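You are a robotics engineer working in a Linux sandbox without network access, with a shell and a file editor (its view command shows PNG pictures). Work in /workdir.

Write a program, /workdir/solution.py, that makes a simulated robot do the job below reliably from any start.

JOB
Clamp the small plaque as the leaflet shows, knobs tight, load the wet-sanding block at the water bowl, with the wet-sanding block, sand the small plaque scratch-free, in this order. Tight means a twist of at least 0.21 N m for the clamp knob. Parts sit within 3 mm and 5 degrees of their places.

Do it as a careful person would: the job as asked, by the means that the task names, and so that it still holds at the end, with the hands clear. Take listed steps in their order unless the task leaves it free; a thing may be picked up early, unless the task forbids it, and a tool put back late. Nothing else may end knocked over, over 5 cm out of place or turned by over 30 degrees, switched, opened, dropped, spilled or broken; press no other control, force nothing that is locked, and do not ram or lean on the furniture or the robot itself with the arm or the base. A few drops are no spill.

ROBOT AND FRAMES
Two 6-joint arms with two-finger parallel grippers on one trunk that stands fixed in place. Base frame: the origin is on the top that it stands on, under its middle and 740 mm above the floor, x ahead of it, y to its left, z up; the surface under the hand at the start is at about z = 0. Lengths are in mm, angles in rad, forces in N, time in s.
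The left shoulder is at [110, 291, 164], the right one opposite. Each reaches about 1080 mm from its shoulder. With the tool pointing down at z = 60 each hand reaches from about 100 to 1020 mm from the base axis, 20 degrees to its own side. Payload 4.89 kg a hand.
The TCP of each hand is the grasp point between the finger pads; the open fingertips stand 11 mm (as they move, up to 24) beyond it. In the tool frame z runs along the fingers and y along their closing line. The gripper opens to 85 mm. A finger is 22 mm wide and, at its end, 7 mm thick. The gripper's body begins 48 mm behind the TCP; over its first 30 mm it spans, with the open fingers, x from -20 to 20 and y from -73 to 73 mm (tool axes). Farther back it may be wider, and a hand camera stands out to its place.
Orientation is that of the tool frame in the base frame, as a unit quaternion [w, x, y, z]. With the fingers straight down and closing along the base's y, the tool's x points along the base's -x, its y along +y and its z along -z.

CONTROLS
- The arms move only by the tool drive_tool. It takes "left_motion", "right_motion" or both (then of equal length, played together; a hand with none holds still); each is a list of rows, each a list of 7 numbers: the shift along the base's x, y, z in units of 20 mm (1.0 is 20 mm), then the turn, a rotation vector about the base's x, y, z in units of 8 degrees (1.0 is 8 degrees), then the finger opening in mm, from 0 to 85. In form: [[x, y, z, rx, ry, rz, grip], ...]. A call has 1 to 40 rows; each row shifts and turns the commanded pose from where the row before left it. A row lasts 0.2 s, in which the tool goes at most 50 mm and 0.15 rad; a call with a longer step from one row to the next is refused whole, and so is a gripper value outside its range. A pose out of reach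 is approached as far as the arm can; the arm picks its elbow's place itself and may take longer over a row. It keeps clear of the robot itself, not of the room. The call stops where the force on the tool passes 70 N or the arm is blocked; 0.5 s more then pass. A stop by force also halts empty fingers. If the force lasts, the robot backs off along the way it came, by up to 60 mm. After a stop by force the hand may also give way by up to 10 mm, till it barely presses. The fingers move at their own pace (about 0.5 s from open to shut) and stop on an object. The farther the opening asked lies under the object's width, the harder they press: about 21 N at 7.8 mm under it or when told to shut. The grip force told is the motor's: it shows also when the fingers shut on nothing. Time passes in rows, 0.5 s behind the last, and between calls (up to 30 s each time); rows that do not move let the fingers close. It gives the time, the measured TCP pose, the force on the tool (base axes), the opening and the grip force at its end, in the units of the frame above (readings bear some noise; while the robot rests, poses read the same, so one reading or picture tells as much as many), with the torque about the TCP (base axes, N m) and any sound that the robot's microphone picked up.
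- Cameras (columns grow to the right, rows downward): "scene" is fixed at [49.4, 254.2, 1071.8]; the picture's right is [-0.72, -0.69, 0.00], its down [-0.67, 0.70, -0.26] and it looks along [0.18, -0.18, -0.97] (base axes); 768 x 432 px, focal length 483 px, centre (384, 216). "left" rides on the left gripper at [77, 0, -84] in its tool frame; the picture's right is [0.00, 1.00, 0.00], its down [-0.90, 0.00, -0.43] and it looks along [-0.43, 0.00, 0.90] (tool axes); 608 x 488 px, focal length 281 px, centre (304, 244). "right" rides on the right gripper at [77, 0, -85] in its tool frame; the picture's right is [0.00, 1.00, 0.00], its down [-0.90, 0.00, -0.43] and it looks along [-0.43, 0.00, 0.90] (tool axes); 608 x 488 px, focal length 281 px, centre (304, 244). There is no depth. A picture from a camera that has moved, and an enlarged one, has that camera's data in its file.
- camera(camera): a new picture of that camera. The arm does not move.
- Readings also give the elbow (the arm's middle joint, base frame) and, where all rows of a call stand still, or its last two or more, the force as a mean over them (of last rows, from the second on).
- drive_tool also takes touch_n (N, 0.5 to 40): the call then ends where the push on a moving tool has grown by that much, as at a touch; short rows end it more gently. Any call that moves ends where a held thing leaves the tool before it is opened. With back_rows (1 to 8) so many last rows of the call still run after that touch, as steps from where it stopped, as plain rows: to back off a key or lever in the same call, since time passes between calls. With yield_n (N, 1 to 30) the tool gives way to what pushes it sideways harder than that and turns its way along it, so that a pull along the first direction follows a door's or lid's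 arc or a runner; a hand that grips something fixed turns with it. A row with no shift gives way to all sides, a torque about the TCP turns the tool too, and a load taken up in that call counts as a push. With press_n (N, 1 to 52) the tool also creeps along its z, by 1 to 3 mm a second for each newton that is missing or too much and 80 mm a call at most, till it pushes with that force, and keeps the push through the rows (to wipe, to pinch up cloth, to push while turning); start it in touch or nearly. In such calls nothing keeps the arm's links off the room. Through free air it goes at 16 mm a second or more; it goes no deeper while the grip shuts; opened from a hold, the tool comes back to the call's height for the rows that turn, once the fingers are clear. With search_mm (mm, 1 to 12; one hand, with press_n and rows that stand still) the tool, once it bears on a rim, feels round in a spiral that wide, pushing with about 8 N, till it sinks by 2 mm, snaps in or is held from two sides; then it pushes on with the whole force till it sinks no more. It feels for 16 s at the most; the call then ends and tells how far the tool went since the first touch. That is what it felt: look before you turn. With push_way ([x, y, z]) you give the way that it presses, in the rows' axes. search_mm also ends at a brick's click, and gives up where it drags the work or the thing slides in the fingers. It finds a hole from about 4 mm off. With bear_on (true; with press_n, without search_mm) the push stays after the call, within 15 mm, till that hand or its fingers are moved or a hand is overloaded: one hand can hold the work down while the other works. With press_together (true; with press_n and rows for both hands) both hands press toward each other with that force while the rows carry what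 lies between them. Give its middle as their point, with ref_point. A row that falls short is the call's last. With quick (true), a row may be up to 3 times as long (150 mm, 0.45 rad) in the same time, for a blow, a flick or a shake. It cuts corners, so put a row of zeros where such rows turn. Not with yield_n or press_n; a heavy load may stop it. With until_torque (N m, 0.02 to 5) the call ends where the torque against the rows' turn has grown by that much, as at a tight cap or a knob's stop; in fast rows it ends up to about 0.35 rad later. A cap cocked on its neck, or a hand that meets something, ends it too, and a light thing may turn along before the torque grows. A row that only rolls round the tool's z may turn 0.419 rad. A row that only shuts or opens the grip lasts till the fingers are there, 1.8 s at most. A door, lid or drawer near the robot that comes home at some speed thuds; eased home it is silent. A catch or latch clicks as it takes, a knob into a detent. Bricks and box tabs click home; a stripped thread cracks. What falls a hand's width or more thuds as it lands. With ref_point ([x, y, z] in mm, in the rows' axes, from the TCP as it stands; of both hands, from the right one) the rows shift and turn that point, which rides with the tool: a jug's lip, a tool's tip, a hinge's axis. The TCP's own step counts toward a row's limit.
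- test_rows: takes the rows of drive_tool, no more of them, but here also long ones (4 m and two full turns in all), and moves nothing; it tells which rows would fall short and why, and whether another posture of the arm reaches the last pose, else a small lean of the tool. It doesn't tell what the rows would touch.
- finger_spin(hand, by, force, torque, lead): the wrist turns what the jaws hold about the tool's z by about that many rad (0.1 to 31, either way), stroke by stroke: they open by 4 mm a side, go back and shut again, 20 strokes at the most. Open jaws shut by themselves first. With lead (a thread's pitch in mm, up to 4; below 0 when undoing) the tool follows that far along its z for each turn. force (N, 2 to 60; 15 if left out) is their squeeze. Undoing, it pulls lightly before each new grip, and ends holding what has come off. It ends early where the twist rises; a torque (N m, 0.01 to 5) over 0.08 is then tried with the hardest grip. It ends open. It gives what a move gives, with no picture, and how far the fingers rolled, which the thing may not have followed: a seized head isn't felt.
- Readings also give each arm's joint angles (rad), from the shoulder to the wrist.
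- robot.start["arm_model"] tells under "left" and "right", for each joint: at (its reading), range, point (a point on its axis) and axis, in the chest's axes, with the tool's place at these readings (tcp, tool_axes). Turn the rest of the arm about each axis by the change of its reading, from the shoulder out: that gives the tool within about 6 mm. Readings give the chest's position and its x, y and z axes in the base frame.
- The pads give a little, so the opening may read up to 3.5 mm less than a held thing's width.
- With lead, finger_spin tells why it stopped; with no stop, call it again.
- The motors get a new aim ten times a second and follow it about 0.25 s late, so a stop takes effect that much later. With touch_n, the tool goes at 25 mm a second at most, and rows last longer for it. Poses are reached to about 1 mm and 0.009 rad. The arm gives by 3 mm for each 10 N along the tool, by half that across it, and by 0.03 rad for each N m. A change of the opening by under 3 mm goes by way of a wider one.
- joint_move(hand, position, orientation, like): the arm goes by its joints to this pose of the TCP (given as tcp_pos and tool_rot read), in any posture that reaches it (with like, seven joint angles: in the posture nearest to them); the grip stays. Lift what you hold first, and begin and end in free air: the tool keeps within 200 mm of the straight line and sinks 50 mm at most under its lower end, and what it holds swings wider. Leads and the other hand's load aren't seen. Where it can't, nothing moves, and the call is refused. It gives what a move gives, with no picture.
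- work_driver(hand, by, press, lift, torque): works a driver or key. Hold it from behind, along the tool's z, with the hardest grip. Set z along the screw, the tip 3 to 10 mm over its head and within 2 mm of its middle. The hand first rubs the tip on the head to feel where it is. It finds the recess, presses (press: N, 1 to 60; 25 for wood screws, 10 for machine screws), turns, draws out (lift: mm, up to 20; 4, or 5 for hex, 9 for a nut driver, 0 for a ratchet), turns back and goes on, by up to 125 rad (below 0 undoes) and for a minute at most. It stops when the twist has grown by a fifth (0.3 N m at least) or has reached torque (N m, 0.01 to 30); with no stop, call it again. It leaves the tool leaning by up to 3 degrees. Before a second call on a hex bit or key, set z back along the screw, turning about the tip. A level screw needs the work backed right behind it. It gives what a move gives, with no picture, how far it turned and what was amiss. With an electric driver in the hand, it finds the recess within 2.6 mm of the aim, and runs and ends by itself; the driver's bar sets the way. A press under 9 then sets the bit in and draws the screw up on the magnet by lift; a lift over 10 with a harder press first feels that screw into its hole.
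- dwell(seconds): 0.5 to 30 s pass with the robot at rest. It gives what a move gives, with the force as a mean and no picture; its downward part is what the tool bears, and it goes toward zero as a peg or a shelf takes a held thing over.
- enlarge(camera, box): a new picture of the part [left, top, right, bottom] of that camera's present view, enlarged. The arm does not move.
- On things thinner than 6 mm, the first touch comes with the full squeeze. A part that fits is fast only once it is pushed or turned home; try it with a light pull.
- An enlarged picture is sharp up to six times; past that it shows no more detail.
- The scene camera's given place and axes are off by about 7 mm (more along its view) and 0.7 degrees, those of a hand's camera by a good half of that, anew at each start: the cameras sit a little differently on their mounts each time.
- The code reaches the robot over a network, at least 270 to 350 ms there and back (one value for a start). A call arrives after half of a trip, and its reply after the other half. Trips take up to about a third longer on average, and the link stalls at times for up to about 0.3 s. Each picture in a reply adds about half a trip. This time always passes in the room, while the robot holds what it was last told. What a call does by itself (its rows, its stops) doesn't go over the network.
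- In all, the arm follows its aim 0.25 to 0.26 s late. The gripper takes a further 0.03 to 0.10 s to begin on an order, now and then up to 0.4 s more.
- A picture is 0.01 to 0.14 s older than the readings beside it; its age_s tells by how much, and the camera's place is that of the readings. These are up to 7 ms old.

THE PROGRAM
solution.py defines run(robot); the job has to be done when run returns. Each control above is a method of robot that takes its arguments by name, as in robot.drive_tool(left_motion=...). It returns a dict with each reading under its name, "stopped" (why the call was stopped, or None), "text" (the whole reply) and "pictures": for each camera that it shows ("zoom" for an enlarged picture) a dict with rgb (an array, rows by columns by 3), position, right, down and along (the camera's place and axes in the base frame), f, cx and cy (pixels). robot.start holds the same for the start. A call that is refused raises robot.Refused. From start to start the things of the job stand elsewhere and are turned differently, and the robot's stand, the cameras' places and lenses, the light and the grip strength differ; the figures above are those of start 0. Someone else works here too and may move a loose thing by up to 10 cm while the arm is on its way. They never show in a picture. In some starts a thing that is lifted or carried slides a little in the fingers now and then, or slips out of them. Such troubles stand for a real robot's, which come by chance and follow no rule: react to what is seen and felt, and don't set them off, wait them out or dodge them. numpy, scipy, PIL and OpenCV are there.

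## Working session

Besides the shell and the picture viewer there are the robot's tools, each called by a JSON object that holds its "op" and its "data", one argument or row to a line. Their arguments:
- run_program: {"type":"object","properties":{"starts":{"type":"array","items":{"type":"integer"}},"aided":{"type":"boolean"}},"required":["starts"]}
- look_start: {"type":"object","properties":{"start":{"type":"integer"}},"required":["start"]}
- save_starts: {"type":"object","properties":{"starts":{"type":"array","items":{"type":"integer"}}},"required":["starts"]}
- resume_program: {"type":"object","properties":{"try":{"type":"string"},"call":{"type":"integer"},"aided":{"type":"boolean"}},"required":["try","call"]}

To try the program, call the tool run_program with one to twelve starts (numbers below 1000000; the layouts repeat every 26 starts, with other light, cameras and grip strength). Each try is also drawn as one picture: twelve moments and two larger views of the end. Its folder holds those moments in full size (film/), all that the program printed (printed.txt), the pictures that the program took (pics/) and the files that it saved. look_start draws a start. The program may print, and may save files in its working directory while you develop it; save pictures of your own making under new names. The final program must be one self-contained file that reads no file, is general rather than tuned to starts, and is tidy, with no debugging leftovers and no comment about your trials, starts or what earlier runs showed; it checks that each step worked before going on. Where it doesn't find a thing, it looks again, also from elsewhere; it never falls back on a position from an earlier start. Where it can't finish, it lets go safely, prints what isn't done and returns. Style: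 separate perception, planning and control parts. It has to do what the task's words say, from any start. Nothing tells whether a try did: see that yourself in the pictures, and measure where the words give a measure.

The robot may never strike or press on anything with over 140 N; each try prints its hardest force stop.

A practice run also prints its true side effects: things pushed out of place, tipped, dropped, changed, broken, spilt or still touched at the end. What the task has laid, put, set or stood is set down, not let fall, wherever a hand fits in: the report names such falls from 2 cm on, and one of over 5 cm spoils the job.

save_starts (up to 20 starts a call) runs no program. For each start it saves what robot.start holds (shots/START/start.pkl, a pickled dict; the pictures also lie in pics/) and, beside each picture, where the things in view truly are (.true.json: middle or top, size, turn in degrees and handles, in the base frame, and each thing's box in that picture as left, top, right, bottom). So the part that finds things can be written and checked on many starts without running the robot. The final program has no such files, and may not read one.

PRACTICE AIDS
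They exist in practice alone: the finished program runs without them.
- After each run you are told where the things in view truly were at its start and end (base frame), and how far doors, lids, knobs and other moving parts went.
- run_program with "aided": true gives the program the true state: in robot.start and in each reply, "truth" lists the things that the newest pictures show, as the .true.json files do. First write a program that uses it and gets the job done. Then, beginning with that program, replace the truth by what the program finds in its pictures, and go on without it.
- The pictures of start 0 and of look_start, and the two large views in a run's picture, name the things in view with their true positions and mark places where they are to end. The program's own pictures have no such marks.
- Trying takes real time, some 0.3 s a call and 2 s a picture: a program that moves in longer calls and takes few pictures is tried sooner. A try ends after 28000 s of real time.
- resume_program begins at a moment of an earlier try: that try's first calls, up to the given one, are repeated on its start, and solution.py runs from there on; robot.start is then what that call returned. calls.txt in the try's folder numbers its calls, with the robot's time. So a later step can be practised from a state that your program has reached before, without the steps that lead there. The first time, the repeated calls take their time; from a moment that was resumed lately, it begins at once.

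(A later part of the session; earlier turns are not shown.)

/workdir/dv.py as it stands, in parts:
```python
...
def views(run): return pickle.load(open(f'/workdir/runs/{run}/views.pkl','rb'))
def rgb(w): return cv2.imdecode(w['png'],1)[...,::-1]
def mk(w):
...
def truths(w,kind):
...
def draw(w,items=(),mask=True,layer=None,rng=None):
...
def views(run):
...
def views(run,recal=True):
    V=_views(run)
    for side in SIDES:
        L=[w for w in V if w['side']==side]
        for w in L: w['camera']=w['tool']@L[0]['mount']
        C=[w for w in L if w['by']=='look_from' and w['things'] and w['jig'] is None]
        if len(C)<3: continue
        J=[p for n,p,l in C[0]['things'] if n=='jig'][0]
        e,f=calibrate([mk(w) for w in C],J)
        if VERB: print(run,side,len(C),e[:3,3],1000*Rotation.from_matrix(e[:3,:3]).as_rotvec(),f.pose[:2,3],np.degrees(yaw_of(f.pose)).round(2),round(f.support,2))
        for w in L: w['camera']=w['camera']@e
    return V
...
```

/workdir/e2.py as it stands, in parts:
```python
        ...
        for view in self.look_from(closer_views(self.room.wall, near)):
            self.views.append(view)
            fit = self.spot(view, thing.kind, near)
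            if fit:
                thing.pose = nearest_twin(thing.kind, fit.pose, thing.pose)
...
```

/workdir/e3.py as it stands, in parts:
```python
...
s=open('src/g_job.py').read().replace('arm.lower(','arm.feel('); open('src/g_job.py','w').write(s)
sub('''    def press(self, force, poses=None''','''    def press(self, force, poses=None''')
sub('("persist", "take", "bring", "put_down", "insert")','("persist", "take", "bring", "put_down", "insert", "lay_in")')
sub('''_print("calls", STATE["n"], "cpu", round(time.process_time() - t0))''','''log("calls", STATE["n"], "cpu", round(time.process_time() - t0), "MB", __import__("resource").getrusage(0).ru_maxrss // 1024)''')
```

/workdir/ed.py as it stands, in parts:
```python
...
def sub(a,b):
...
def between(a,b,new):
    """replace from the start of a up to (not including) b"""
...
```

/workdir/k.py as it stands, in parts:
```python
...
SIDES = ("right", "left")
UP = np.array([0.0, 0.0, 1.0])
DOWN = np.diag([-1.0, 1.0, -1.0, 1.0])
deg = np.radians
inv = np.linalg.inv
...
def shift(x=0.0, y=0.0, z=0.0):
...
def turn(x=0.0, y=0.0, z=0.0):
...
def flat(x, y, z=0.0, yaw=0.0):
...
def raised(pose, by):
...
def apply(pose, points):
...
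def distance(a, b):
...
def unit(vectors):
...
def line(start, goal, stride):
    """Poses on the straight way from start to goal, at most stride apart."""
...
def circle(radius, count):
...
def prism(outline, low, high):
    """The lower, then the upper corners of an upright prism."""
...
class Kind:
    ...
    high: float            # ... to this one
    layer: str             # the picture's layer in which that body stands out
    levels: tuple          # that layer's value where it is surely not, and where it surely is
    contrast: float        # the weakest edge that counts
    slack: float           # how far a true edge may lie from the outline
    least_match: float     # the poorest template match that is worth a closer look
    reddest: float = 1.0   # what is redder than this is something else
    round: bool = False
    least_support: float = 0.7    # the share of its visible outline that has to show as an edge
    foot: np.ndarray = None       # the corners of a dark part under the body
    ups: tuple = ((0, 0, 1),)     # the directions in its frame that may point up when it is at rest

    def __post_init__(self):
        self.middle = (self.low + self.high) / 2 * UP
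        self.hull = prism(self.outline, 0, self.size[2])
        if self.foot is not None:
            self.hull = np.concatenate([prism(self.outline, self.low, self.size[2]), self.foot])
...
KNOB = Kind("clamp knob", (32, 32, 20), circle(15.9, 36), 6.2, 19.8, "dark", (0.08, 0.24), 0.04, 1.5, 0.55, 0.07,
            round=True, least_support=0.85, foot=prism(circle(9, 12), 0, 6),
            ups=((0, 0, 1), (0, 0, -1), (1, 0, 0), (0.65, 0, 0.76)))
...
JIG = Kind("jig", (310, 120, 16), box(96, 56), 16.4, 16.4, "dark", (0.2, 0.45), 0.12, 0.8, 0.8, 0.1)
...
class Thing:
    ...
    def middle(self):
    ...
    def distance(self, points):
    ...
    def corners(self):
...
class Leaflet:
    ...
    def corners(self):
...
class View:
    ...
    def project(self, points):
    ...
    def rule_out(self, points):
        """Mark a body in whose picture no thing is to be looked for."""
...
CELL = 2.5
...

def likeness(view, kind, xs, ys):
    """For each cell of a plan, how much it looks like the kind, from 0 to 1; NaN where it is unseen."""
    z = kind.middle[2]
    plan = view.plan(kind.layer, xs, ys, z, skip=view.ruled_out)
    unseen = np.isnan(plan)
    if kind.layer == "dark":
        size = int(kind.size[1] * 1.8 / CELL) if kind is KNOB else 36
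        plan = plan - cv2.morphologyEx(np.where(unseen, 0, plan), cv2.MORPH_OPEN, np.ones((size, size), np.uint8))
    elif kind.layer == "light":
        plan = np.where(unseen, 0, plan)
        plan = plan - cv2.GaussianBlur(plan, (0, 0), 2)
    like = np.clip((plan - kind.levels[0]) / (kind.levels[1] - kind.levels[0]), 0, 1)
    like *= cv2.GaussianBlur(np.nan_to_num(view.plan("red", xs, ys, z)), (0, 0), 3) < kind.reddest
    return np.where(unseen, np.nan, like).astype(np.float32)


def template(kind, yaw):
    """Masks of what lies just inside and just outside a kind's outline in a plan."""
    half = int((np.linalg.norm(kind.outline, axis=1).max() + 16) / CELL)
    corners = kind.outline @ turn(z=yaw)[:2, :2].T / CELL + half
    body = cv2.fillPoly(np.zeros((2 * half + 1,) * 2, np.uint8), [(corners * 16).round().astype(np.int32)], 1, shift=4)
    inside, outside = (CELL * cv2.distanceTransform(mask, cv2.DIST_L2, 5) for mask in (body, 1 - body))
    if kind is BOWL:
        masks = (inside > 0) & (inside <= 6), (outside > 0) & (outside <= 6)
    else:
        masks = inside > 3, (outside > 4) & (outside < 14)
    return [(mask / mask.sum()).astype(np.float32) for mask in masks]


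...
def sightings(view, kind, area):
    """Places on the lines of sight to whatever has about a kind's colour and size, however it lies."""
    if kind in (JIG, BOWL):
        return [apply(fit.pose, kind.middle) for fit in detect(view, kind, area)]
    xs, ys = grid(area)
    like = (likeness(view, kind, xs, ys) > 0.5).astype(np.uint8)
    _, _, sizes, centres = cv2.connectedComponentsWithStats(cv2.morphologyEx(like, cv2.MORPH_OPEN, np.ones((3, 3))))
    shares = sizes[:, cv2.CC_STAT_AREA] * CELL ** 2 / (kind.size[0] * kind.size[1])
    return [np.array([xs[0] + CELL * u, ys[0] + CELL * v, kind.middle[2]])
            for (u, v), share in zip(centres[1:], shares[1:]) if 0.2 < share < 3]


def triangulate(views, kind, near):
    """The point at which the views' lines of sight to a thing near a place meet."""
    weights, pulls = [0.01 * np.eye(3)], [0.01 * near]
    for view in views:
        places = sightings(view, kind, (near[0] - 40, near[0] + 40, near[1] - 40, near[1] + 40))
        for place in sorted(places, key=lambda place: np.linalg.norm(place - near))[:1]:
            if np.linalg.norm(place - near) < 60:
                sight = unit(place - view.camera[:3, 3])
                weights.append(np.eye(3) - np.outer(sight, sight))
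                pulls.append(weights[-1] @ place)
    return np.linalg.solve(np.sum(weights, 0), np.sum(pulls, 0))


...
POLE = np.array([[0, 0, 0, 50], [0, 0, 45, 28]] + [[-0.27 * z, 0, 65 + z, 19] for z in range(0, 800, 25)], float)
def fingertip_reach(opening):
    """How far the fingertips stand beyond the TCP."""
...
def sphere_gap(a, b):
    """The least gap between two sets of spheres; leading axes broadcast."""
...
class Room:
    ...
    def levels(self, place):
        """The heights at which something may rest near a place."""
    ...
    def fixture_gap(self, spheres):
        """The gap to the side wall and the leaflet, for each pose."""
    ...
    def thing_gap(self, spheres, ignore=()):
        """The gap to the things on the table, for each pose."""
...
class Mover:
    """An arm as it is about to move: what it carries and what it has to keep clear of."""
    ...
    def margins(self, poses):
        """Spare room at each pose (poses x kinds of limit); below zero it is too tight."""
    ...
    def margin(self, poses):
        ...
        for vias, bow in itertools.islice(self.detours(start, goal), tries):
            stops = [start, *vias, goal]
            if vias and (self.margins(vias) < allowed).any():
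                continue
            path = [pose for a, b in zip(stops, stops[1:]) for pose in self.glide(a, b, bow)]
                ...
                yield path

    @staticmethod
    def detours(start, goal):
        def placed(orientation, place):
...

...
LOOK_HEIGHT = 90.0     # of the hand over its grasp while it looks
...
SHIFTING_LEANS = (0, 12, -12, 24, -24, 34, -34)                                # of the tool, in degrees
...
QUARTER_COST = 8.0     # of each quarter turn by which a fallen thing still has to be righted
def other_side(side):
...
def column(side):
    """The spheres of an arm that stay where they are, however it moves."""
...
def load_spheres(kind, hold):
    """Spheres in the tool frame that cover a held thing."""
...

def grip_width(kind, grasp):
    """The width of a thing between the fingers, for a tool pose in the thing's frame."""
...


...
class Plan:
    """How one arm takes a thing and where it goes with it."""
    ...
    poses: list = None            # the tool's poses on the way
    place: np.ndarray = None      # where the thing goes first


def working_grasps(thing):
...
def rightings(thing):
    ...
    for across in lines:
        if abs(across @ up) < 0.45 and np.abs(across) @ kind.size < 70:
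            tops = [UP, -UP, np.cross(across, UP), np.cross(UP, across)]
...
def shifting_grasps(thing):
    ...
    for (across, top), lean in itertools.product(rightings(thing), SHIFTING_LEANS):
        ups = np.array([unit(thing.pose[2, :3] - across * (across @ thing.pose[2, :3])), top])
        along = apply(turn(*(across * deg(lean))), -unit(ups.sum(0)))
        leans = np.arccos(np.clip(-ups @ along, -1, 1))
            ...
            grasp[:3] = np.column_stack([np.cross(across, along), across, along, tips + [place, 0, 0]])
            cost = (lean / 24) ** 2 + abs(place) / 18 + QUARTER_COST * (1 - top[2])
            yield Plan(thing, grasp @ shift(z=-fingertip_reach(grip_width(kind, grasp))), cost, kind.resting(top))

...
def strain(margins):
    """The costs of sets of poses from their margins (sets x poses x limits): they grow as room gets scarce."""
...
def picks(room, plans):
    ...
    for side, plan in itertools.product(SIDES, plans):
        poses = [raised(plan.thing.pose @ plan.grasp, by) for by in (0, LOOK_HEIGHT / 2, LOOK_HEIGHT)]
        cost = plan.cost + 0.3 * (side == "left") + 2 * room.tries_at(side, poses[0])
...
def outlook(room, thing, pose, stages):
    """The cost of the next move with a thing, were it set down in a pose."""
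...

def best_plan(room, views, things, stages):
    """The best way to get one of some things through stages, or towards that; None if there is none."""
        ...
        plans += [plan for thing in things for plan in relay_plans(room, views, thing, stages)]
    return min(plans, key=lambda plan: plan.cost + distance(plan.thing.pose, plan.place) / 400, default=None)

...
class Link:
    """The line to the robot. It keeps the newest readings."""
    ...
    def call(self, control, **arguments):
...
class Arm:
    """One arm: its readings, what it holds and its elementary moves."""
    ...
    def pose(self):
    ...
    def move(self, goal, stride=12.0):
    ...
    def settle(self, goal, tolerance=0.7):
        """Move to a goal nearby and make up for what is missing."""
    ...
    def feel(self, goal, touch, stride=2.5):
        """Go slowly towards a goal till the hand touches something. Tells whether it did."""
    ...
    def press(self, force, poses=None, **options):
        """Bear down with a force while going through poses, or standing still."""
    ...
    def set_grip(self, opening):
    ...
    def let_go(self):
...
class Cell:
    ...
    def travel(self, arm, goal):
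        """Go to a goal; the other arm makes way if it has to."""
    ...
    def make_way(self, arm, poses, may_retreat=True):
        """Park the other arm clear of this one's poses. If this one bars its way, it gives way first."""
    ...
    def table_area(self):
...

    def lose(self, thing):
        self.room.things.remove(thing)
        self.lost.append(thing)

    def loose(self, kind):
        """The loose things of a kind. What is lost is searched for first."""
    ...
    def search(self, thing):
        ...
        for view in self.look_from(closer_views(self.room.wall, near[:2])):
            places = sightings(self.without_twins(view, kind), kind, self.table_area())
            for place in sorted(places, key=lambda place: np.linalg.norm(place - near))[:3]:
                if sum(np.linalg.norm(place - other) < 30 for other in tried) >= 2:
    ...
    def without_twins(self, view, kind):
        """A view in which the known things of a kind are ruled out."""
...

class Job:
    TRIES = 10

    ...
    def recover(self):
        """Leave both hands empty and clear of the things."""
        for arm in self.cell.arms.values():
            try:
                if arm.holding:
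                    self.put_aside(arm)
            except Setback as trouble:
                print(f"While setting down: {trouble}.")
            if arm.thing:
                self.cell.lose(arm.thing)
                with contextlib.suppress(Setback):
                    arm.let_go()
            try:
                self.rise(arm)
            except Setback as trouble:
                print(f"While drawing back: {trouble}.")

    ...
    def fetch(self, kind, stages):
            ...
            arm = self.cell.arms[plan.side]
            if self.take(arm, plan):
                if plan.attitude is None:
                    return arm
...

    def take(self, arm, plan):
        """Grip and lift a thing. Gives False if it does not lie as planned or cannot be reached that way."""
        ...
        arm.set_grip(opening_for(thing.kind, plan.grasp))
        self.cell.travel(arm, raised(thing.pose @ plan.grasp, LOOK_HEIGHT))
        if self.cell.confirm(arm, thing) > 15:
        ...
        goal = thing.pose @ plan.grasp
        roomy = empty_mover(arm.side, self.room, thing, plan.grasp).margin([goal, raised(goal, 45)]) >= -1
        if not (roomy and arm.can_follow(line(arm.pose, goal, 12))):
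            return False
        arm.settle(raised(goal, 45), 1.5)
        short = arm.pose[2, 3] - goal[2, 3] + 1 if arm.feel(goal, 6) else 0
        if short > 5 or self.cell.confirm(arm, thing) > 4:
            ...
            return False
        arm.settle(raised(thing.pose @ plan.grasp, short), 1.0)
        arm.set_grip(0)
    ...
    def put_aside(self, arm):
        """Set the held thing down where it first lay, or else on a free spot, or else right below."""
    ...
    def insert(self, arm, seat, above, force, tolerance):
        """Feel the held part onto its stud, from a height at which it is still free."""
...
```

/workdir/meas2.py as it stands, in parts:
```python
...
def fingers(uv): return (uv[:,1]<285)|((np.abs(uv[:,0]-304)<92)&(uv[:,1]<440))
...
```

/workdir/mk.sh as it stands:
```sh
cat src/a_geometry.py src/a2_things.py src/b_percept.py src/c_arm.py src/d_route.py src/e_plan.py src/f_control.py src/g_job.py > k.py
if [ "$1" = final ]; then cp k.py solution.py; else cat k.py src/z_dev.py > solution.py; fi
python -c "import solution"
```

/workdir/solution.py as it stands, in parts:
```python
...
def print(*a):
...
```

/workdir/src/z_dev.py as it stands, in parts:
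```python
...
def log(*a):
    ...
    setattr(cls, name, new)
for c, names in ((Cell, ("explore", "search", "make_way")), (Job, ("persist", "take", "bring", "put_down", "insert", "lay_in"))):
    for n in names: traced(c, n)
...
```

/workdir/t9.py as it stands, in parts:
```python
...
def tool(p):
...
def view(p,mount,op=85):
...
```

View /workdir/runs/024_start200010/film.png

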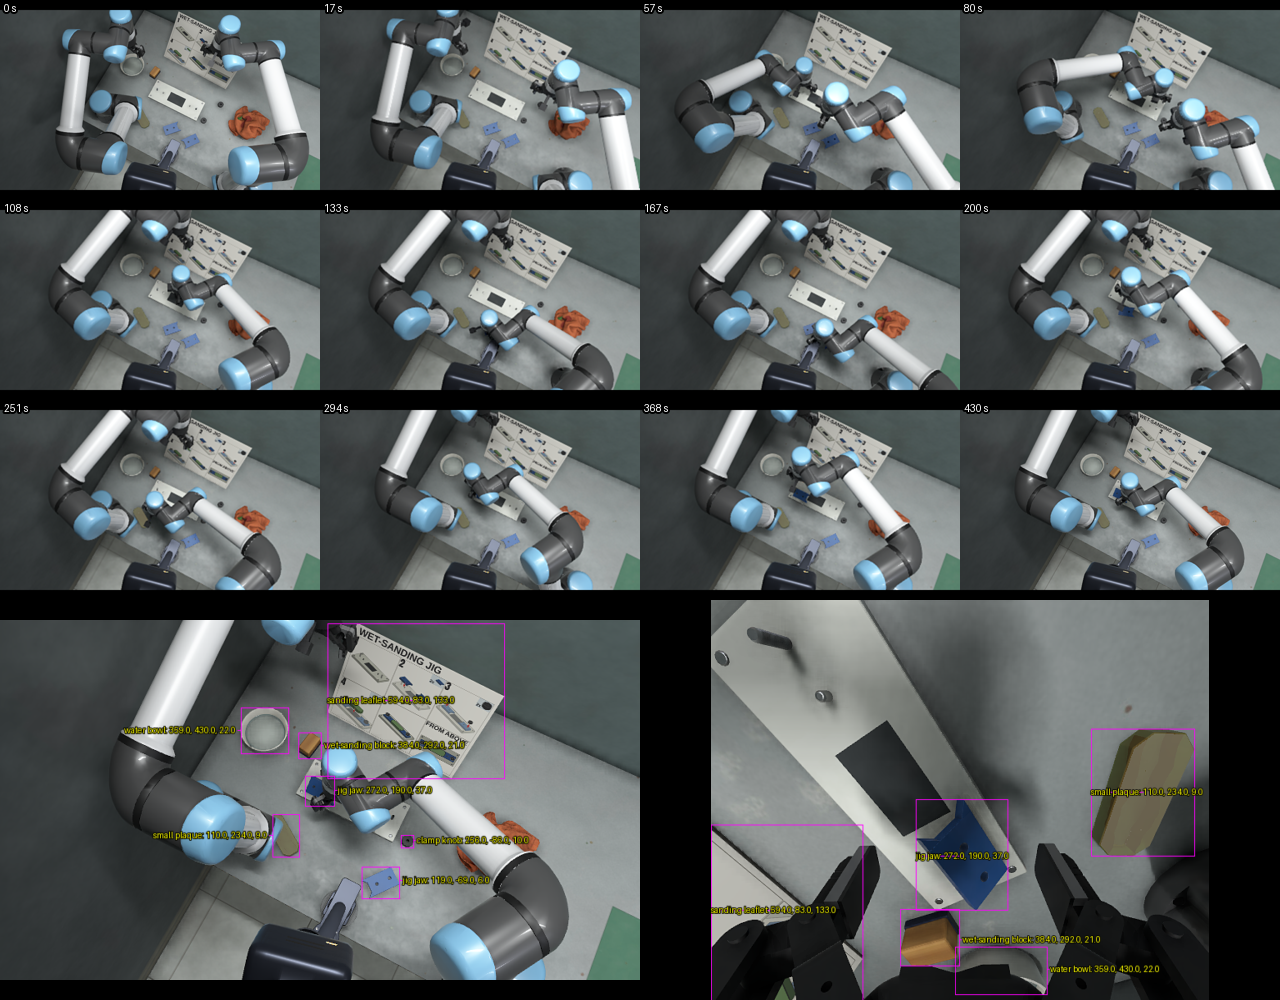

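```bash
cd /workdir && cat > e8.py <<'EOF'


def run(robot):
    link = Link(robot)
    pics = {s: link.call("camera", camera=s)["pictures"][s] for s in SIDES}
    link.call("dwell", seconds=0.5)
    link.readings = {**link.readings, "pictures": pics}
    arm = Arm(link, "right")
    def where():
        r = link.call("camera", camera="right")
        t = [t for t in r["truth"] if "jaw" in t["name"]]
        t = min(t, key=lambda t: np.hypot(t["centre"][0] - 190, t["centre"][1] - 46))
        print(t["centre"], t["yaw"], t.get("tilt"))
        return np.array(t["centre"][:2])
    arm.grip = 85.0
    arm.move(flat(199, 46, 110, deg(60)) @ DOWN)
    for force, way, lean in ((2, (-25, 0), 0), (5, (-25, 0), 0), (10, (25, 0), 0)):
        c = where()
        arm.set_grip(0)
        top = flat(*c, 12, deg(60)) @ turn(y=deg(lean)) @ DOWN @ shift(z=-24)
        arm.move(raised(top, 15))
        print(arm.feel(raised(top, -10), 2), arm.pose[:3, 3].round(1))
        arm.press(force, line(arm.pose, shift(*way) @ arm.pose, 3))
        print(force, way, arm.pose[:3, 3].round(1), link.readings["right_wrist_force"])
        arm.move(raised(arm.pose, 70))
        arm.set_grip(85)
    where()
EOF
cat k.py e8.py > solution.py
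```

```text
(no output)
```

{"op": "resume_program", "data": {
  "try": "024_start200001",
  "call": 106,
  "aided": true
}}

```text
start 200001: the program ran to its end; ended at 214 s after 26 calls; force stops 0; side effects: none; picture: runs/025_start200001/film.png
truly, at the start (base frame, mm): small plaque middle [316.0, 320.0, 9.0], turned -177.0 degrees; jig jaw middle [138.0, -68.0, 6.0], turned 113.0 degrees; jig jaw middle [303.0, -128.0, 6.0], turned -105.0 degrees; clamp knob middle [425.0, -47.0, 10.0], turned 169.0 degrees; clamp knob middle [378.0, -171.0, 10.0], turned -111.0 degrees; wet-sanding block middle [434.0, 191.0, 21.0], turned 104.0 degrees; water bowl middle [311.0, 459.0, 22.0], turned 13.0 degrees; sanding leaflet middle [602.0, 201.0, 133.0], turned -94.0 degrees; orange t-shirt middle [353.0, -317.0, 31.0]
truly, at the end (base frame, mm): small plaque middle [316.0, 320.0, 9.0], turned -177.0 degrees; jig jaw middle [176.0, 48.0, 6.0], turned 101.0 degrees; jig jaw middle [303.0, -128.0, 6.0], turned -105.0 degrees; clamp knob middle [425.0, -47.0, 10.0], turned 169.0 degrees; wet-sanding block middle [434.0, 191.0, 21.0], turned 104.0 degrees; water bowl middle [311.0, 459.0, 22.0], turned 13.0 degrees; sanding leaflet middle [602.0, 201.0, 133.0], turned -94.0 degrees; orange t-shirt middle [353.0, -317.0, 31.0]
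[196.0, 47.0, 6.0] 101.0 0
True [197.5  47.6  35.8]
2 (-25, 0) [172.8  47.8  35.6] [0.0, 0.2, 1.0]
[175.0, 47.0, 6.0] 101.0 0
True [174.6  47.1  35.9]
5 (-25, 0) [150.   47.1  35.7] [1.3, 0.6, 5.3]
[151.0, 47.0, 6.0] 101.0 0
True [151.2  47.   36.1]
10 (25, 0) [175.9  48.   35.7] [-3.1, 1.3, 9.8]
[176.0, 48.0, 6.0] 101.0 0
```

```bash
cd /workdir && grep -h "DROP\|PRINT\|locate\|>> take\|haze" runs/024_start100002/log.txt | cut -c1-230; echo; grep -h "DROP\|PRINT\|locate\|>> take\|haze" runs/024_start400006/log.txt | tail -n 16| cut -c1-230; echo;  grep -h "DROP\|PRINT\|locate" runs/024_start{300005,43,46,200010}/log.txt | cut -c1-230 | head -24
```

```text
>> take right jig jaw cost 0.2 grasp (27.5,0.0,22.6|0.0|0.0,0.0)
>> take right jig jaw cost 0.0 grasp (27.5,0.0,22.6|0.0|0.0,0.0)
>> take right clamp knob cost 0.0 grasp (0.0,0.0,31.0|0.0|0.0,0.0)
>> take right clamp knob cost 0.0 grasp (0.0,0.0,31.0|0.0|0.0,0.0)
DROP clamp knob (388.3,-127.1,103.0|1.4|0.1,-23.3)
PRINT Setback (tighten the second knob): the clamp knob slipped out of the fingers.
  fit locate clamp knob [ 445.9 -125.6   13. ] [0.0] -> (441.8,-132.5,20.0|4.3|0.0,-0.0) up [-0.  0. -1.] seen 1.00 sup 1.00 true [442.0, -132.0, 10.0] -73.0 180 mid [ 441.8 -132.5   10. ]
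>> take right clamp knob cost 9.2 RELAY grasp (-10.5,0.0,-6.3|180.0|0.0,-45.0)
  fit locate clamp knob [ 380.1 -139.2   13. ] [0.0] -> (387.9,-149.1,15.9|-44.9|-0.0,-90.0) up [1. 0. 0.] seen 0.84 sup 0.99 true [381.0, -142.0, 15.0] -134.0 90 mid [ 380.8 -142.    15.9]
>> take right clamp knob cost 1.2 RELAY grasp (-10.5,0.0,26.3|0.0|-0.0,-45.0)
  fit locate clamp knob [ 381.  -138.2   13. ] [0.0] -> (380.0,-138.4,0.0|-8.8|0.0,0.0) up [0. 0. 1.] seen 1.00 sup 1.00 true [380.0, -138.0, 10.0] 158.0 0 mid [ 380.  -138.4   10. ]
>> take right clamp knob cost 0.0 grasp (0.0,0.0,31.0|30.0|0.0,0.0)
DROP clamp knob (312.0,-42.2,103.3|119.7|0.2,-11.5)
PRINT Setback (tighten the second knob): the clamp knob slipped out of the fingers.
  fit locate clamp knob [284.5  -7.8  13. ] [0.0, np.float64(16.0), np.float64(28.0)] -> (286.2,-25.0,12.7|-40.6|7.8,-17.0) up [0.3 0.1 0.9] seen 1.00 sup 0.40 true [260.0, -192.0, 15.0] -30.0 90 mid [283.1 -24.2  22.2]
  fit locate clamp knob [361.1  -7.3  13. ] [0.0, np.float64(16.0)] -> (344.3,-3.6,21.8|1.9|-0.0,-40.5) up [0.6 0.  0.8] seen 0.91 sup 0.32 true [260.0, -192.0, 15.0] -30.0 90 mid [337.8  -3.8  29.4]
  fit locate clamp knob [ 260.1 -189.    13. ] [0.0] -> (264.8,-182.9,15.9|61.0|0.0,-90.0) up [1. 0. 0.] seen 0.84 sup 0.99 true [260.0, -192.0, 15.0] -30.0 90 mid [ 260.  -191.7   15.9]
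>> take left clamp knob cost 1.7 RELAY grasp (4.7,-12.7,23.9|-69.6|-0.0,57.0)
  fit locate clamp knob [ 227.1 -138.6   13. ] [0.0] -> (219.9,-140.7,0.0|-2.6|0.0,0.0) up [0. 0. 1.] seen 1.00 sup 0.98 true [220.0, -141.0, 10.0] -46.0 0 mid [ 219.9 -140.7   10. ]
>> take right clamp knob cost 0.0 grasp (0.0,0.0,31.0|30.0|0.0,0.0)
DROP clamp knob (296.1,-17.4,102.9|120.1|-0.0,-38.3)
PRINT Setback (tighten the second knob): the clamp knob slipped out of the fingers.
  fit locate clamp knob [228.6  17.7  13. ] [0.0, np.float64(16.0)] -> (211.9,23.4,5.8|-141.0|0.0,-40.5) up [0.6 0.  0.8] seen 0.97 sup 0.17 true [104.0, 35.0, 15.0] 4.0 90 mid [216.9  27.5  13.4]
  fit locate clamp knob [226.3 -38.   13. ] [0.0, np.float64(16.0)] -> (221.3,-20.7,35.5|-170.8|12.4,71.7) up [ 0.9  0.2 -0.3] seen 0.88 sup 0.34 true [104.0, 35.0, 15.0] 4.0 90 mid [230.9 -20.8  32.5]
  fit locate clamp knob [361.5   3.7  13. ] [0.0, np.float64(16.0)] -> (373.2,16.1,31.9|4.2|0.0,-90.0) up [1. 0. 0.] seen 0.87 sup 0.16 true [295.0, 229.0, 38.0] 108.0 0 mid [363.2  15.3  31.9]
  fit locate clamp knob [305.7 -54.9  13. ] [0.0, np.float64(16.0)] -> (305.0,-15.7,15.9|90.0|-0.0,-90.0) up [1. 0. 0.] seen 0.87 sup 0.47 true [104.0, 35.0, 15.0] 4.0 90 mid [305.  -25.7  15.9]
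  fit locate clamp knob [364.6  12.6  13. ] [0.0, np.float64(16.0)] -> (377.8,16.4,20.4|6.1|-5.0,-64.4) up [ 0.9 -0.   0.4] seen 0.88 sup 0.39 true [295.0, 229.0, 38.0] 108.0 0 mid [368.8  16.4  24.7]
  fit locate clamp knob [283. 172.  13.] [0.0, np.float64(16.0), np.float64(28.0)] -> (294.6,150.0,43.9|-83.8|-0.0,-90.0) up [1. 0. 0.] seen 0.84 sup 0.27 true [295.0, 229.0, 38.0] 108.0 0 mid [293.6 159.9  43.9]
  fit locate clamp knob [288.3  39.   13. ] [0.0, np.float64(16.0), np.float64(28.0)] -> (320.8,7.8,8.8|87.2|-39.1,-42.1) up [ 0.7 -0.5  0.5] seen 0.94 sup 0.31 true [104.0, 35.0, 15.0] 4.0 90 mid [314.    2.9  14.2]
  fit locate clamp knob [360.6  46.8  13. ] [0.0, np.float64(16.0)] -> (377.6,46.9,22.8|27.0|-22.7,-62.3) up [ 0.9 -0.2  0.4] seen 0.87 sup 0.39 true [295.0, 229.0, 38.0] 108.0 0 mid [368.4  47.   26.8]
  fit locate clamp knob [105.5  37.4  13. ] [0.0] -> (104.8,24.7,15.9|-87.7|0.0,-90.0) up [1. 0. 0.] seen 0.88 sup 0.92 true [104.0, 35.0, 15.0] 4.0 90 mid [104.4  34.7  15.9]
>> take right clamp knob cost 1.2 RELAY grasp (10.2,-2.4,26.3|166.7|-0.0,-45.0)
  fit locate clamp knob [231.8  -7.5  13. ] [0.0, np.float64(16.0)] -> (155.1,28.4,13.8|110.0|-23.1,85.3) up [ 1.  -0.3 -0. ] seen 0.71 sup 0.61 true [161.0, 19.0, 10.0] 96.0 0 mid [160.9  20.3  13.5]
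  fit locate clamp knob [ 61.5 -36.9  13. ] [0.0] -> (49.9,-11.6,17.3|179.3|1.6,77.8) up [ 1.   0.  -0.2] seen 0.53 sup 0.55 true [161.0, 19.0, 10.0] 96.0 0 mid [ 59.6 -11.9  15.2]
  fit locate clamp knob [295.8   1.5  13. ] [0.0, np.float64(16.0), np.float64(28.0)] -> (236.1,-11.7,33.8|122.2|0.0,-40.5) up [0.6 0.  0.8] seen 0.88 sup 0.19 true [161.0, 19.0, 10.0] 96.0 0 mid [239.5 -17.2  41.4]
  fit locate clamp knob [ 66.3 -14.9  13. ] [0.0] -> (60.4,4.2,-7.6|22.1|3.9,-52.6) up [0.8 0.  0.6] seen 0.26 sup 0.65 true [161.0, 19.0, 10.0] 96.0 0 mid [53.3  0.6 -1.6]
  fit locate clamp knob [309.1  -6.7  13. ] [0.0, np.float64(16.0), np.float64(28.0)] -> (287.8,-8.6,37.3|50.2|35.7,37.0) up [-0.6  0.5  0.6] seen 0.97 sup 0.30 true [161.0, 19.0, 10.0] 96.0 0 mid [295.6  -8.6  43.6]
  fit locate clamp knob [-60.7  36.8  13. ] [0.0] -> (-56.6,32.7,5.8|-19.0|-0.0,-40.5) up [0.6 0.  0.8] seen 0.80 sup 0.22 true [161.0, 19.0, 10.0] 96.0 0 mid [-62.7  34.8  13.4]
  fit locate clamp knob [162.2  29.6  13. ] [0.0] -> (160.9,19.3,-0.0|3.4|0.0,0.0) up [0. 0. 1.] seen 1.00 sup 0.94 true [161.0, 19.0, 10.0] 96.0 0 mid [160.9  19.3  10. ]
>> take right clamp knob cost 0.0 grasp (0.0,0.0,31.0|30.0|0.0,0.0)
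>> take right plaque cost 4.0 grasp (22.3,-0.0,26.7|-180.0|-0.0,-12.0)
>> take right plaque cost 3.8 grasp (26.5,-0.0,27.5|-180.0|-0.0,-24.0)
>> take right sanding block cost 0.5 grasp (-4.7,0.0,41.2|-180.0|0.0,12.0)
>> take right sanding block cost 0.5 grasp (4.7,-0.0,41.2|-180.0|-0.0,-12.0)
PRINT Setback (wet the block and sand the plaque): the sanding block is no longer where it was.
  fit locate sanding block [517.8 278.3  27. ] [0.0] -> (515.8,278.2,0.0|126.0|0.0,0.0) up [0. 0. 1.] seen 1.00 sup 0.99 true [516.0, 278.0, 21.0] -54.0 0 mid [515.8 278.2  21. ]
>> take right sanding block cost 1.0 grasp (4.7,-0.0,41.2|-180.0|-0.0,-12.0)
  haze 0.0

>> take right clamp knob cost 0.0 grasp (0.0,0.0,31.0|120.0|0.0,0.0)
>> take right plaque cost 3.2 grasp (-26.5,0.0,27.5|0.0|0.0,-24.0)
>> take right sanding block cost 0.3 grasp (-4.7,0.0,41.2|0.0|0.0,-12.0)
DROP sanding block (355.5,385.2,114.1|119.0|-0.0,-23.8)
PRINT Setback (wet the block and sand the plaque): the sanding block slipped out of the fingers.
  fit locate sanding block [340.9 437.   27. ] [0.0, 5.0] -> (338.2,435.7,5.0|125.5|0.0,0.0) up [0. 0. 1.] seen 1.00 sup 0.99 true [338.0, 436.0, 26.0] -55.0 0 mid [338.2 435.7  26. ]
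>> take right sanding block cost 1.6 grasp (-4.7,0.0,41.2|0.0|0.0,-12.0)
DROP sanding block (344.1,411.3,114.3|119.8|0.0,-38.7)
PRINT Setback (wet the block and sand the plaque): the sanding block slipped out of the fingers.
  fit locate sanding block [328.9 435.8  27. ] [0.0, 5.0] -> (327.8,434.2,5.0|115.3|0.0,0.0) up [0. 0. 1.] seen 1.00 sup 0.96 true [327.0, 434.0, 26.0] -65.0 0 mid [327.8 434.2  26. ]
>> take right sanding block cost 0.7 grasp (-4.7,0.0,41.2|0.0|0.0,-12.0)
DROP sanding block (342.9,412.2,113.2|119.9|-0.1,-4.7)
PRINT Setback (wet the block and sand the plaque): the sanding block slipped out of the fingers.
  fit locate sanding block [355.3 400.2  27. ] [0.0, 5.0] -> (350.7,401.8,5.0|126.0|0.0,0.0) up [0. 0. 1.] seen 1.00 sup 0.98 true [351.0, 402.0, 26.0] -54.0 0 mid [350.7 401.8  26. ]
>> take right sanding block cost 0.6 grasp (-4.7,0.0,41.2|0.0|0.0,-12.0)
  haze 0.0

DROP plaque (294.9,101.3,97.8|90.2|0.1,-12.7)
PRINT Setback (lay the plaque between the jaws): the plaque slipped out of the fingers.
  fit locate plaque [300.9 103.1   9. ] [0.0, np.float64(16.0)] -> (295.2,104.3,16.0|90.9|0.0,0.0) up [0. 0. 1.] seen 0.96 sup 0.87 true [295.0, 104.0, 25.0] 90.0 0 mid [295.2 104.3  25. ]
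PRINT Setback (fit the first jaw): the jig jaw slipped out of the fingers.
  fit locate jig jaw [179.7 150.1   6.5] [0.0] -> (182.3,147.2,0.0|124.5|0.0,0.0) up [0. 0. 1.] seen 1.00 sup 0.89 true [182.0, 147.0, 6.0] 124.0 0 mid [182.3 147.2   6. ]
PRINT Setback (fit the first jaw): the jig jaw is no longer where it was.
  fit locate jig jaw [170.8 184.9   6.5] [0.0] -> (165.3,187.4,0.0|-41.0|0.0,0.0) up [0. 0. 1.] seen 1.00 sup 0.91 true [165.0, 187.0, 6.0] -41.0 0 mid [165.3 187.4   6. ]
PRINT Setback (wet the block and sand the plaque): the water bowl is no longer where it was.
  fit locate water bowl [455.9 536.3  45. ] [0.0] -> (456.3,536.4,0.0|1.7|0.0,0.0) up [0. 0. 1.] seen 0.88 sup 0.98 true [456.0, 537.0, 22.0] -109.0 0 mid [456.3 536.4  22.5]
PRINT Setback (fit the first jaw): the jig jaw slipped out of the fingers.
  fit locate jig jaw [133.1  54.7   6.5] [0.0] -> (135.6,51.8,0.0|135.9|0.0,0.0) up [0. 0. 1.] seen 1.00 sup 0.95 true [136.0, 52.0, 6.0] 136.0 0 mid [135.6  51.8   6. ]
DROP jig jaw (205.4,149.8,95.4|113.0|-0.3,7.1)
PRINT Setback (fit the first jaw): the jig jaw slipped out of the fingers.
  fit locate jig jaw [208.5 125.5   6.5] [0.0] -> (209.5,120.8,9.2|107.8|-14.2,4.0) up [-0.1 -0.2  1. ] seen 1.00 sup 0.82 true [208.0, 121.0, 15.0] 108.0 14 mid [208.  120.8  15. ]
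PRINT Setback (fit the first jaw): the jig jaw slipped out of the fingers.
  fit locate jig jaw [210.8 159.2   6.5] [0.0] -> (211.6,153.3,8.8|101.4|-15.4,2.6) up [-0.  -0.3  1. ] seen 1.00 sup 0.88 true [209.0, 153.0, 15.0] 102.0 16 mid [210.  153.2  14.6]
DROP jig jaw (272.6,216.4,96.5|92.8|-3.8,2.3)
PRINT Setback (fit the first jaw): the jig jaw slipped out of the fingers.
  fit locate jig jaw [281.5 194.2   6.5] [0.0, np.float64(16.0)] -> (276.3,190.1,32.5|89.3|-40.9,-0.3) up [ 0.  -0.7  0.8] seen 1.00 sup 0.90 true [272.0, 190.0, 37.0] 89.0 40 mid [272.4 190.1  37.1]
PRINT Setback (fit the first jaw): no hand can get at the jig jaw.
  fit locate jig jaw [281.  193.5   6.5] [0.0, np.float64(16.0)] -> (276.2,190.1,32.6|89.3|-40.9,-0.2) up [ 0.  -0.7  0.8] seen 1.00 sup 0.90 true [272.0, 190.0, 37.0] 89.0 40 mid [272.3 190.1  37.1]
PRINT Setback (fit the first jaw): no hand can get at the jig jaw.
  fit locate jig jaw [281.2 193.4   6.5] [0.0, np.float64(16.0)] -> (276.2,190.3,32.1|89.4|-41.3,-0.7) up [ 0.  -0.7  0.8] seen 1.00 sup 0.88 true [272.0, 190.0, 37.0] 89.0 40 mid [272.2 190.3  36.6]
PRINT Setback (fit the first jaw): no hand can get at the jig jaw.
```

```bash
cd /workdir && cat > t26.py <<'EOF'
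from dv import *
run=sys.argv[1]; V=views(run); L=open(f'runs/{run}/log.txt').read().split('\n')
# high views of searches
ims=[]
for w in V:
    if w['by']=='look_from' and abs(w['tool'][2,3]-260)<6 and w['jig'] is not None:
        v=mk(w); im=draw(w)
        for n,p,l in w['things']:
            if n==KNOB.name: v.rule_out(Thing(KNOB,p).corners())
        for p in sightings(v,KNOB,(0,560,-280,580)):
            u=v.project(p).astype(int); cv2.circle(im,tuple(u),12,(0,255,255),1)
            c=v.rgb[u[1]-3:u[1]+4,u[0]-3:u[0]+4].max(2).mean(); cv2.putText(im,f"{c:.2f}",tuple(u+10),0,.5,(0,255,255),1)
        for t in truths(w,KNOB):
            u=v.project(apply(t,[0,0,10])).astype(int); cv2.circle(im,tuple(u),18,(0,255,0),1)
        ims.append(im)
print(len(ims))
ims=ims[int(sys.argv[2]):][:6]
while len(ims)<6: ims.append(ims[0]*0)
cv2.imwrite('v/s.png',np.vstack([np.hstack(ims[:3]),np.hstack(ims[3:6])]))
EOF
python t26.py 024_start100002 3
```

```text
12
```

View /workdir/v/s.png

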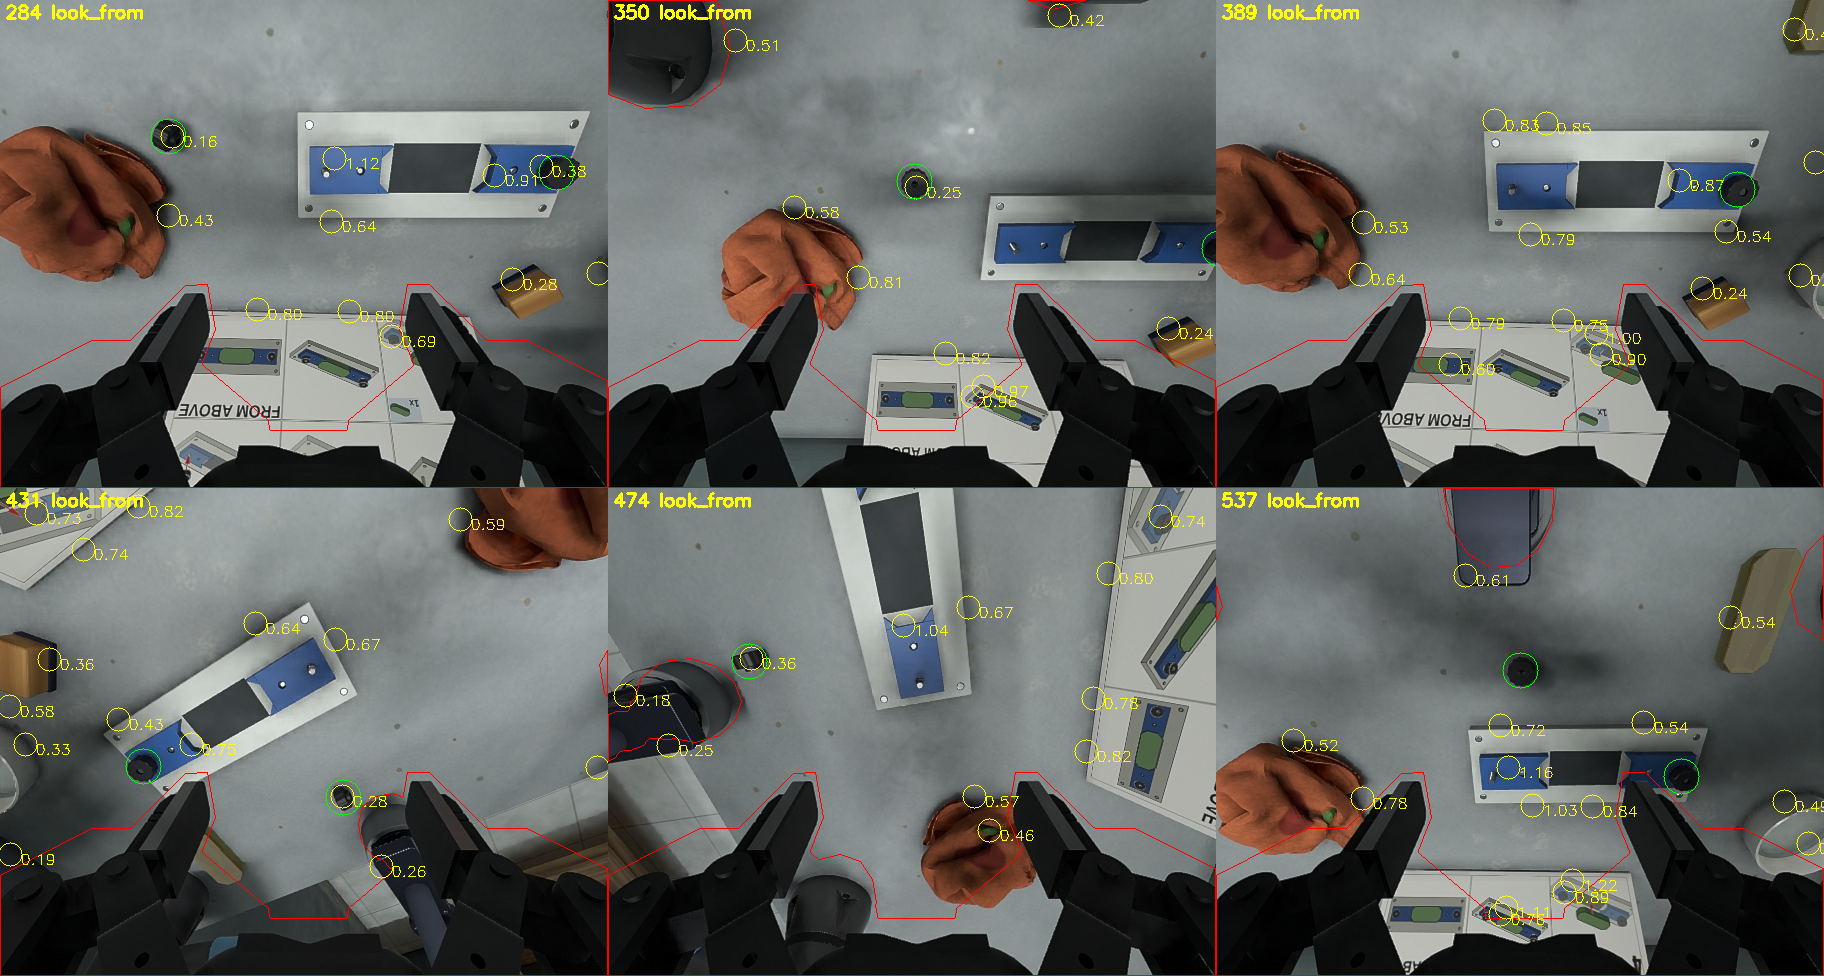

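```bash
cd /workdir && cat > /tmp/p1.py <<'EOF'
import sys; sys.path.insert(0,'/workdir')
from ed import *
sub('''    least_support: float = 0.7    # the share''','''    shades: tuple = ()            # of its layer, above one of which it stands alone; else midway between the levels
    least_support: float = 0.7    # the share''')
sub('''round=True, least_support=0.85, foot=prism(circle(9, 12), 0, 6),''','''round=True, shades=(0.45, 0.58, 0.7, 0.82), least_support=0.85, foot=prism(circle(9, 12), 0, 6),''')
between('def likeness(view','def template(kind','''def too_red(view, kind, xs, ys):
    return cv2.GaussianBlur(np.nan_to_num(view.plan("red", xs, ys, kind.middle[2])), (0, 0), 3) >= kind.reddest


def likeness(view, kind, xs, ys):
    """For each cell of a plan, how much it looks like the kind, from 0 to 1; NaN where it is unseen."""
    plan = view.plan(kind.layer, xs, ys, kind.middle[2], skip=view.ruled_out)
    unseen = np.isnan(plan)
    if kind.layer == "dark":
        size = int(kind.size[1] * 1.8 / CELL) if kind is KNOB else 36
        plan = plan - cv2.morphologyEx(np.where(unseen, 0, plan), cv2.MORPH_OPEN, np.ones((size, size), np.uint8))
    elif kind.layer == "light":
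        plan = np.where(unseen, 0, plan)
        plan = plan - cv2.GaussianBlur(plan, (0, 0), 2)
    like = np.clip((plan - kind.levels[0]) / (kind.levels[1] - kind.levels[0]), 0, 1) * ~too_red(view, kind, xs, ys)
    return np.where(unseen, np.nan, like).astype(np.float32)


''')
between('''    like = (likeness(view, kind, xs, ys) > 0.5)''','def triangulate(','''    plan = view.plan(kind.layer, xs, ys, kind.middle[2], skip=view.ruled_out)
    plan[too_red(view, kind, xs, ys)] = np.nan
    places = []
    for shade in kind.shades or [np.mean(kind.levels)]:
        blobs = cv2.morphologyEx((plan > shade).astype(np.uint8), cv2.MORPH_OPEN, np.ones((3, 3)))
        _, _, sizes, centres = cv2.connectedComponentsWithStats(blobs)
        for (u, v), cells in zip(centres[1:], sizes[1:, cv2.CC_STAT_AREA]):
            place = np.array([xs[0] + CELL * u, ys[0] + CELL * v, kind.middle[2]])
            share = cells * CELL ** 2 / (kind.size[0] * kind.size[1])
            if 0.25 < share < 2.5 and all(np.linalg.norm(place - other) > 20 for other in places):
                places.append(place)
    return places


''')
# rolled grasps
sub('''def grip_width(kind, grasp):''','''def drawn_back(tool, by):
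    """A tool pose drawn back upwards, along the planes of its fingers."""
    return shift(*(by * unit(UP - tool[2, 1] * tool[:3, 1]))) @ tool


def grip_width(kind, grasp):''')
sub('''[raised(plan.thing.pose @ plan.grasp, by) for by in (0,''','''[drawn_back(plan.thing.pose @ plan.grasp, by) for by in (0,''')
sub('''if abs(across @ up) < 0.45 and''','''if abs(across @ up) < 0.75 and''')
sub('''+ abs(place) / 18 + QUARTER_COST * (1 - top[2])
''','''+ abs(place) / 18 + (slope / 0.4) ** 2 + QUARTER_COST * (1 - top[2])
''')
sub('''        ups = np.array([unit(thing.pose[2, :3] - across * (across @ thing.pose[2, :3])), top])
''','''        slope = across @ thing.pose[2, :3]
        ups = np.array([unit(thing.pose[2, :3] - slope * across), top])
''')
sub('''self.cell.travel(arm, raised(thing.pose @ plan.grasp, LOOK_HEIGHT))''','''self.cell.travel(arm, drawn_back(thing.pose @ plan.grasp, LOOK_HEIGHT))''')
sub('''.margin([goal, raised(goal, 45)]) >= -1''','''.margin([goal, drawn_back(goal, 45)]) >= -1''')
sub('''        arm.settle(raised(goal, 45), 1.5)
        short = arm.pose[2, 3] - goal[2, 3] + 1 if''','''        arm.settle(drawn_back(goal, 45), 1.5)
        short = distance(arm.pose, goal) + 1 if''')
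sub('''arm.settle(raised(thing.pose @ plan.grasp, short), 1.0)''','''arm.settle(drawn_back(thing.pose @ plan.grasp, short), 1.0)''')
# sliding
sub('''    place: np.ndarray = None      # where the thing goes first
''','''    place: np.ndarray = None      # where the thing goes first
    dragging: bool = False        # the shut fingers draw it along by its top
''')
sub('''def best_plan(room, views, things, stages):''','''def clear_drags(room, thing):
    """Poses to which a thing can be slid over the table without running into anything."""
    body, fixed = load_spheres(thing.kind, thing.pose), np.concatenate([POLE, *map(column, SIDES)])
    under = [t for t in room.things if t is thing or t.kind is JIG and t.distance(thing.middle * [1, 1, 0]) < 0]
    for way in np.concatenate([circle(length, 12) for length in (35, 80)]):
        spheres = body + np.linspace(0, 1, 8)[:, None, None] * [*way, 0, 0]
        gaps = np.array([room.thing_gap(spheres, under), room.fixture_gap(spheres), sphere_gap(spheres, fixed)])
        if (gaps >= np.minimum(gaps[:, :1] - 0.5, 4)).all() and spheres[-1, :, 0].min() > min(body[:, 0].min(), 40):
            yield shift(*way) @ thing.pose


def drag_plans(room, thing, stages):
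    """The ways to draw a thing that cannot be gripped where it lies to where it can."""
    top = shift(*thing.middle[:2], thing.corners()[:, 2].max())
    touches = [(top @ turn(z=deg(yaw)) @ turn(y=deg(lean)) @ DOWN @ shift(z=-fingertip_reach(0)), (lean / 24) ** 2)
               for yaw in range(0, 360, 30) for lean in SHIFTING_LEANS]
    plans = []
    for place in clear_drags(room, thing):
        ahead = min(outlook(room, thing, place, stages), 25) - distance(place, thing.pose) / 80
        for side in SIDES:
            ways = [[tool, raised(tool, LOOK_HEIGHT), place @ inv(thing.pose) @ tool] for tool, _ in touches]
            mover = Mover(side, room, 0.0, None, column(other_side(side)), (thing,))
            costs = strain(mover.margins(ways).reshape(len(ways), 3, -1)) + [cost for _, cost in touches]
            best = ways[costs.argmin()]
            plans.append(Plan(thing, inv(thing.pose) @ best[0], ahead + costs.min(), None, side, best, place, True))
    return [plan for plan in plans if np.isfinite(plan.cost)]


def best_plan(room, views, things, stages):''')
sub('''    return min(plans, key=lambda plan: plan.cost + distance(plan.thing.pose''','''    plans = plans or [plan for thing in things for plan in drag_plans(room, thing, stages)]
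    return min(plans, key=lambda plan: plan.cost + distance(plan.thing.pose''')
sub('''            if self.take(arm, plan):
''','''            if plan.dragging:
                self.drag(arm, plan)
            elif self.take(arm, plan):
''')
sub('''    def take(self, arm, plan):''','''    def drag(self, arm, plan):
        """Set the shut fingers on a thing and draw it over the table."""
        start, above, end = plan.poses
        self.cell.make_way(arm, plan.poses)
        arm.set_grip(0)
        self.cell.travel(arm, above)
        arm.settle(raised(start, 20), 1.5)
        if arm.feel(raised(start, -30), 2):
            arm.press(4, line(arm.pose, end @ inv(start) @ arm.pose, 4))
        self.rise(arm)
        plan.thing.pose = plan.place
        self.cell.lose(plan.thing)

    def take(self, arm, plan):''')
# recover always looks again for what was held
between('''        for arm in self.cell.arms.values():
            try:
                if arm.holding:''','''    @staticmethod
    def rise(arm)''','''        for arm in self.cell.arms.values():
            thing = arm.thing
            with reported("setting down"):
                if arm.holding:
                    self.put_aside(arm)
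            with reported("letting go"):
                if arm.thing:
                    arm.let_go()
            with reported("drawing back"):
                self.rise(arm)
            if thing:
                self.cell.lose(thing)

''')
sub('''        """Leave both hands empty and clear of the things."""''','''        """Leave both hands empty and clear of the things. What they held will be looked for anew."""''')
sub('''class Job:
''','''@contextlib.contextmanager
def reported(doing):
    """Tell of a setback and carry on."""
    try:
        yield
    except Setback as setback:
        print(f"Setback while {doing}: {setback}.")


class Job:
''')
sub('''                arm.set_grip(0)
                self.put_aside(arm)
            if not arm.thing:
                self.cell.lose(knob)
''','''                arm.set_grip(0)
''')
sub('''    def lose(self, thing):
        self.room.things.remove(thing)
        self.lost.append(thing)
''','''    def lose(self, thing):
        if thing not in self.lost:
            self.room.things.remove(thing)
            self.lost.append(thing)
''')
sub('''            places = sightings(self.without_twins(view, kind), kind, self.table_area())
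''','''            self.views.append(view)
            places = sightings(self.without_twins(view, kind), kind, self.table_area())
''')
sub('''"take", "bring",''','''"take", "drag", "bring",''')
EOF
python /tmp/p1.py && sh mk.sh && python t26.py 024_start100002 3; cat t11.py
```

```text
12
from layouts import *
import k,time,sys
k.bare_table=lambda *a:True
def pr(p): return f"{p.side[0]}{p.cost:.1f}"
for s in (map(int,sys.argv[1:]) if sys.argv[1:] else range(26)):
    room,jig=layout(s); t0=time.time(); out=[]
    def of(kind): return [t for t in room.things if t.kind is kind and t.loose]
    def do(th,stages,tag):
        P=best_plan(room,[],[th],stages)
        if not P: out.append(tag+':NONE'); return
        if not (P.attitude is not None): out.append(tag+':'+pr(P)); return P
        th.pose=P.place; Q=best_plan(room,[],[th],stages)
        out.append(f"{tag}:relay({pr(P)} {P.grasp[0,3]:.0f} {th.pose[:2,3].round()})>{pr(Q)}"); return Q
    for kind,seats in((JAW,jaw_seats),(KNOB,knob_seats)):
        for th,end in zip(sorted(of(kind),key=lambda t:-t.pose[1,3]),(0,np.pi)):
            p=do(th,[seats(jig,end)],kind.name[-4:])
            th.pose=seats(jig,end)[0][0]; th.loose=False
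    for th in of(PLAQUE):
        do(th,[plaque_seats(jig)],'plaq'); th.pose=plaque_seats(jig)[0][0]; th.loose=False
    b=of(BLOCK)[0]
    p=do(b,[dips(of(BOWL)[0].pose),sanding_poses(jig)],'block')
    print(s,f'{time.time()-t0:.0f}s',*out,'lean',round(np.degrees(np.linalg.norm(yaw_and_tilt(p.grasp)[1]))) if p else '')
```

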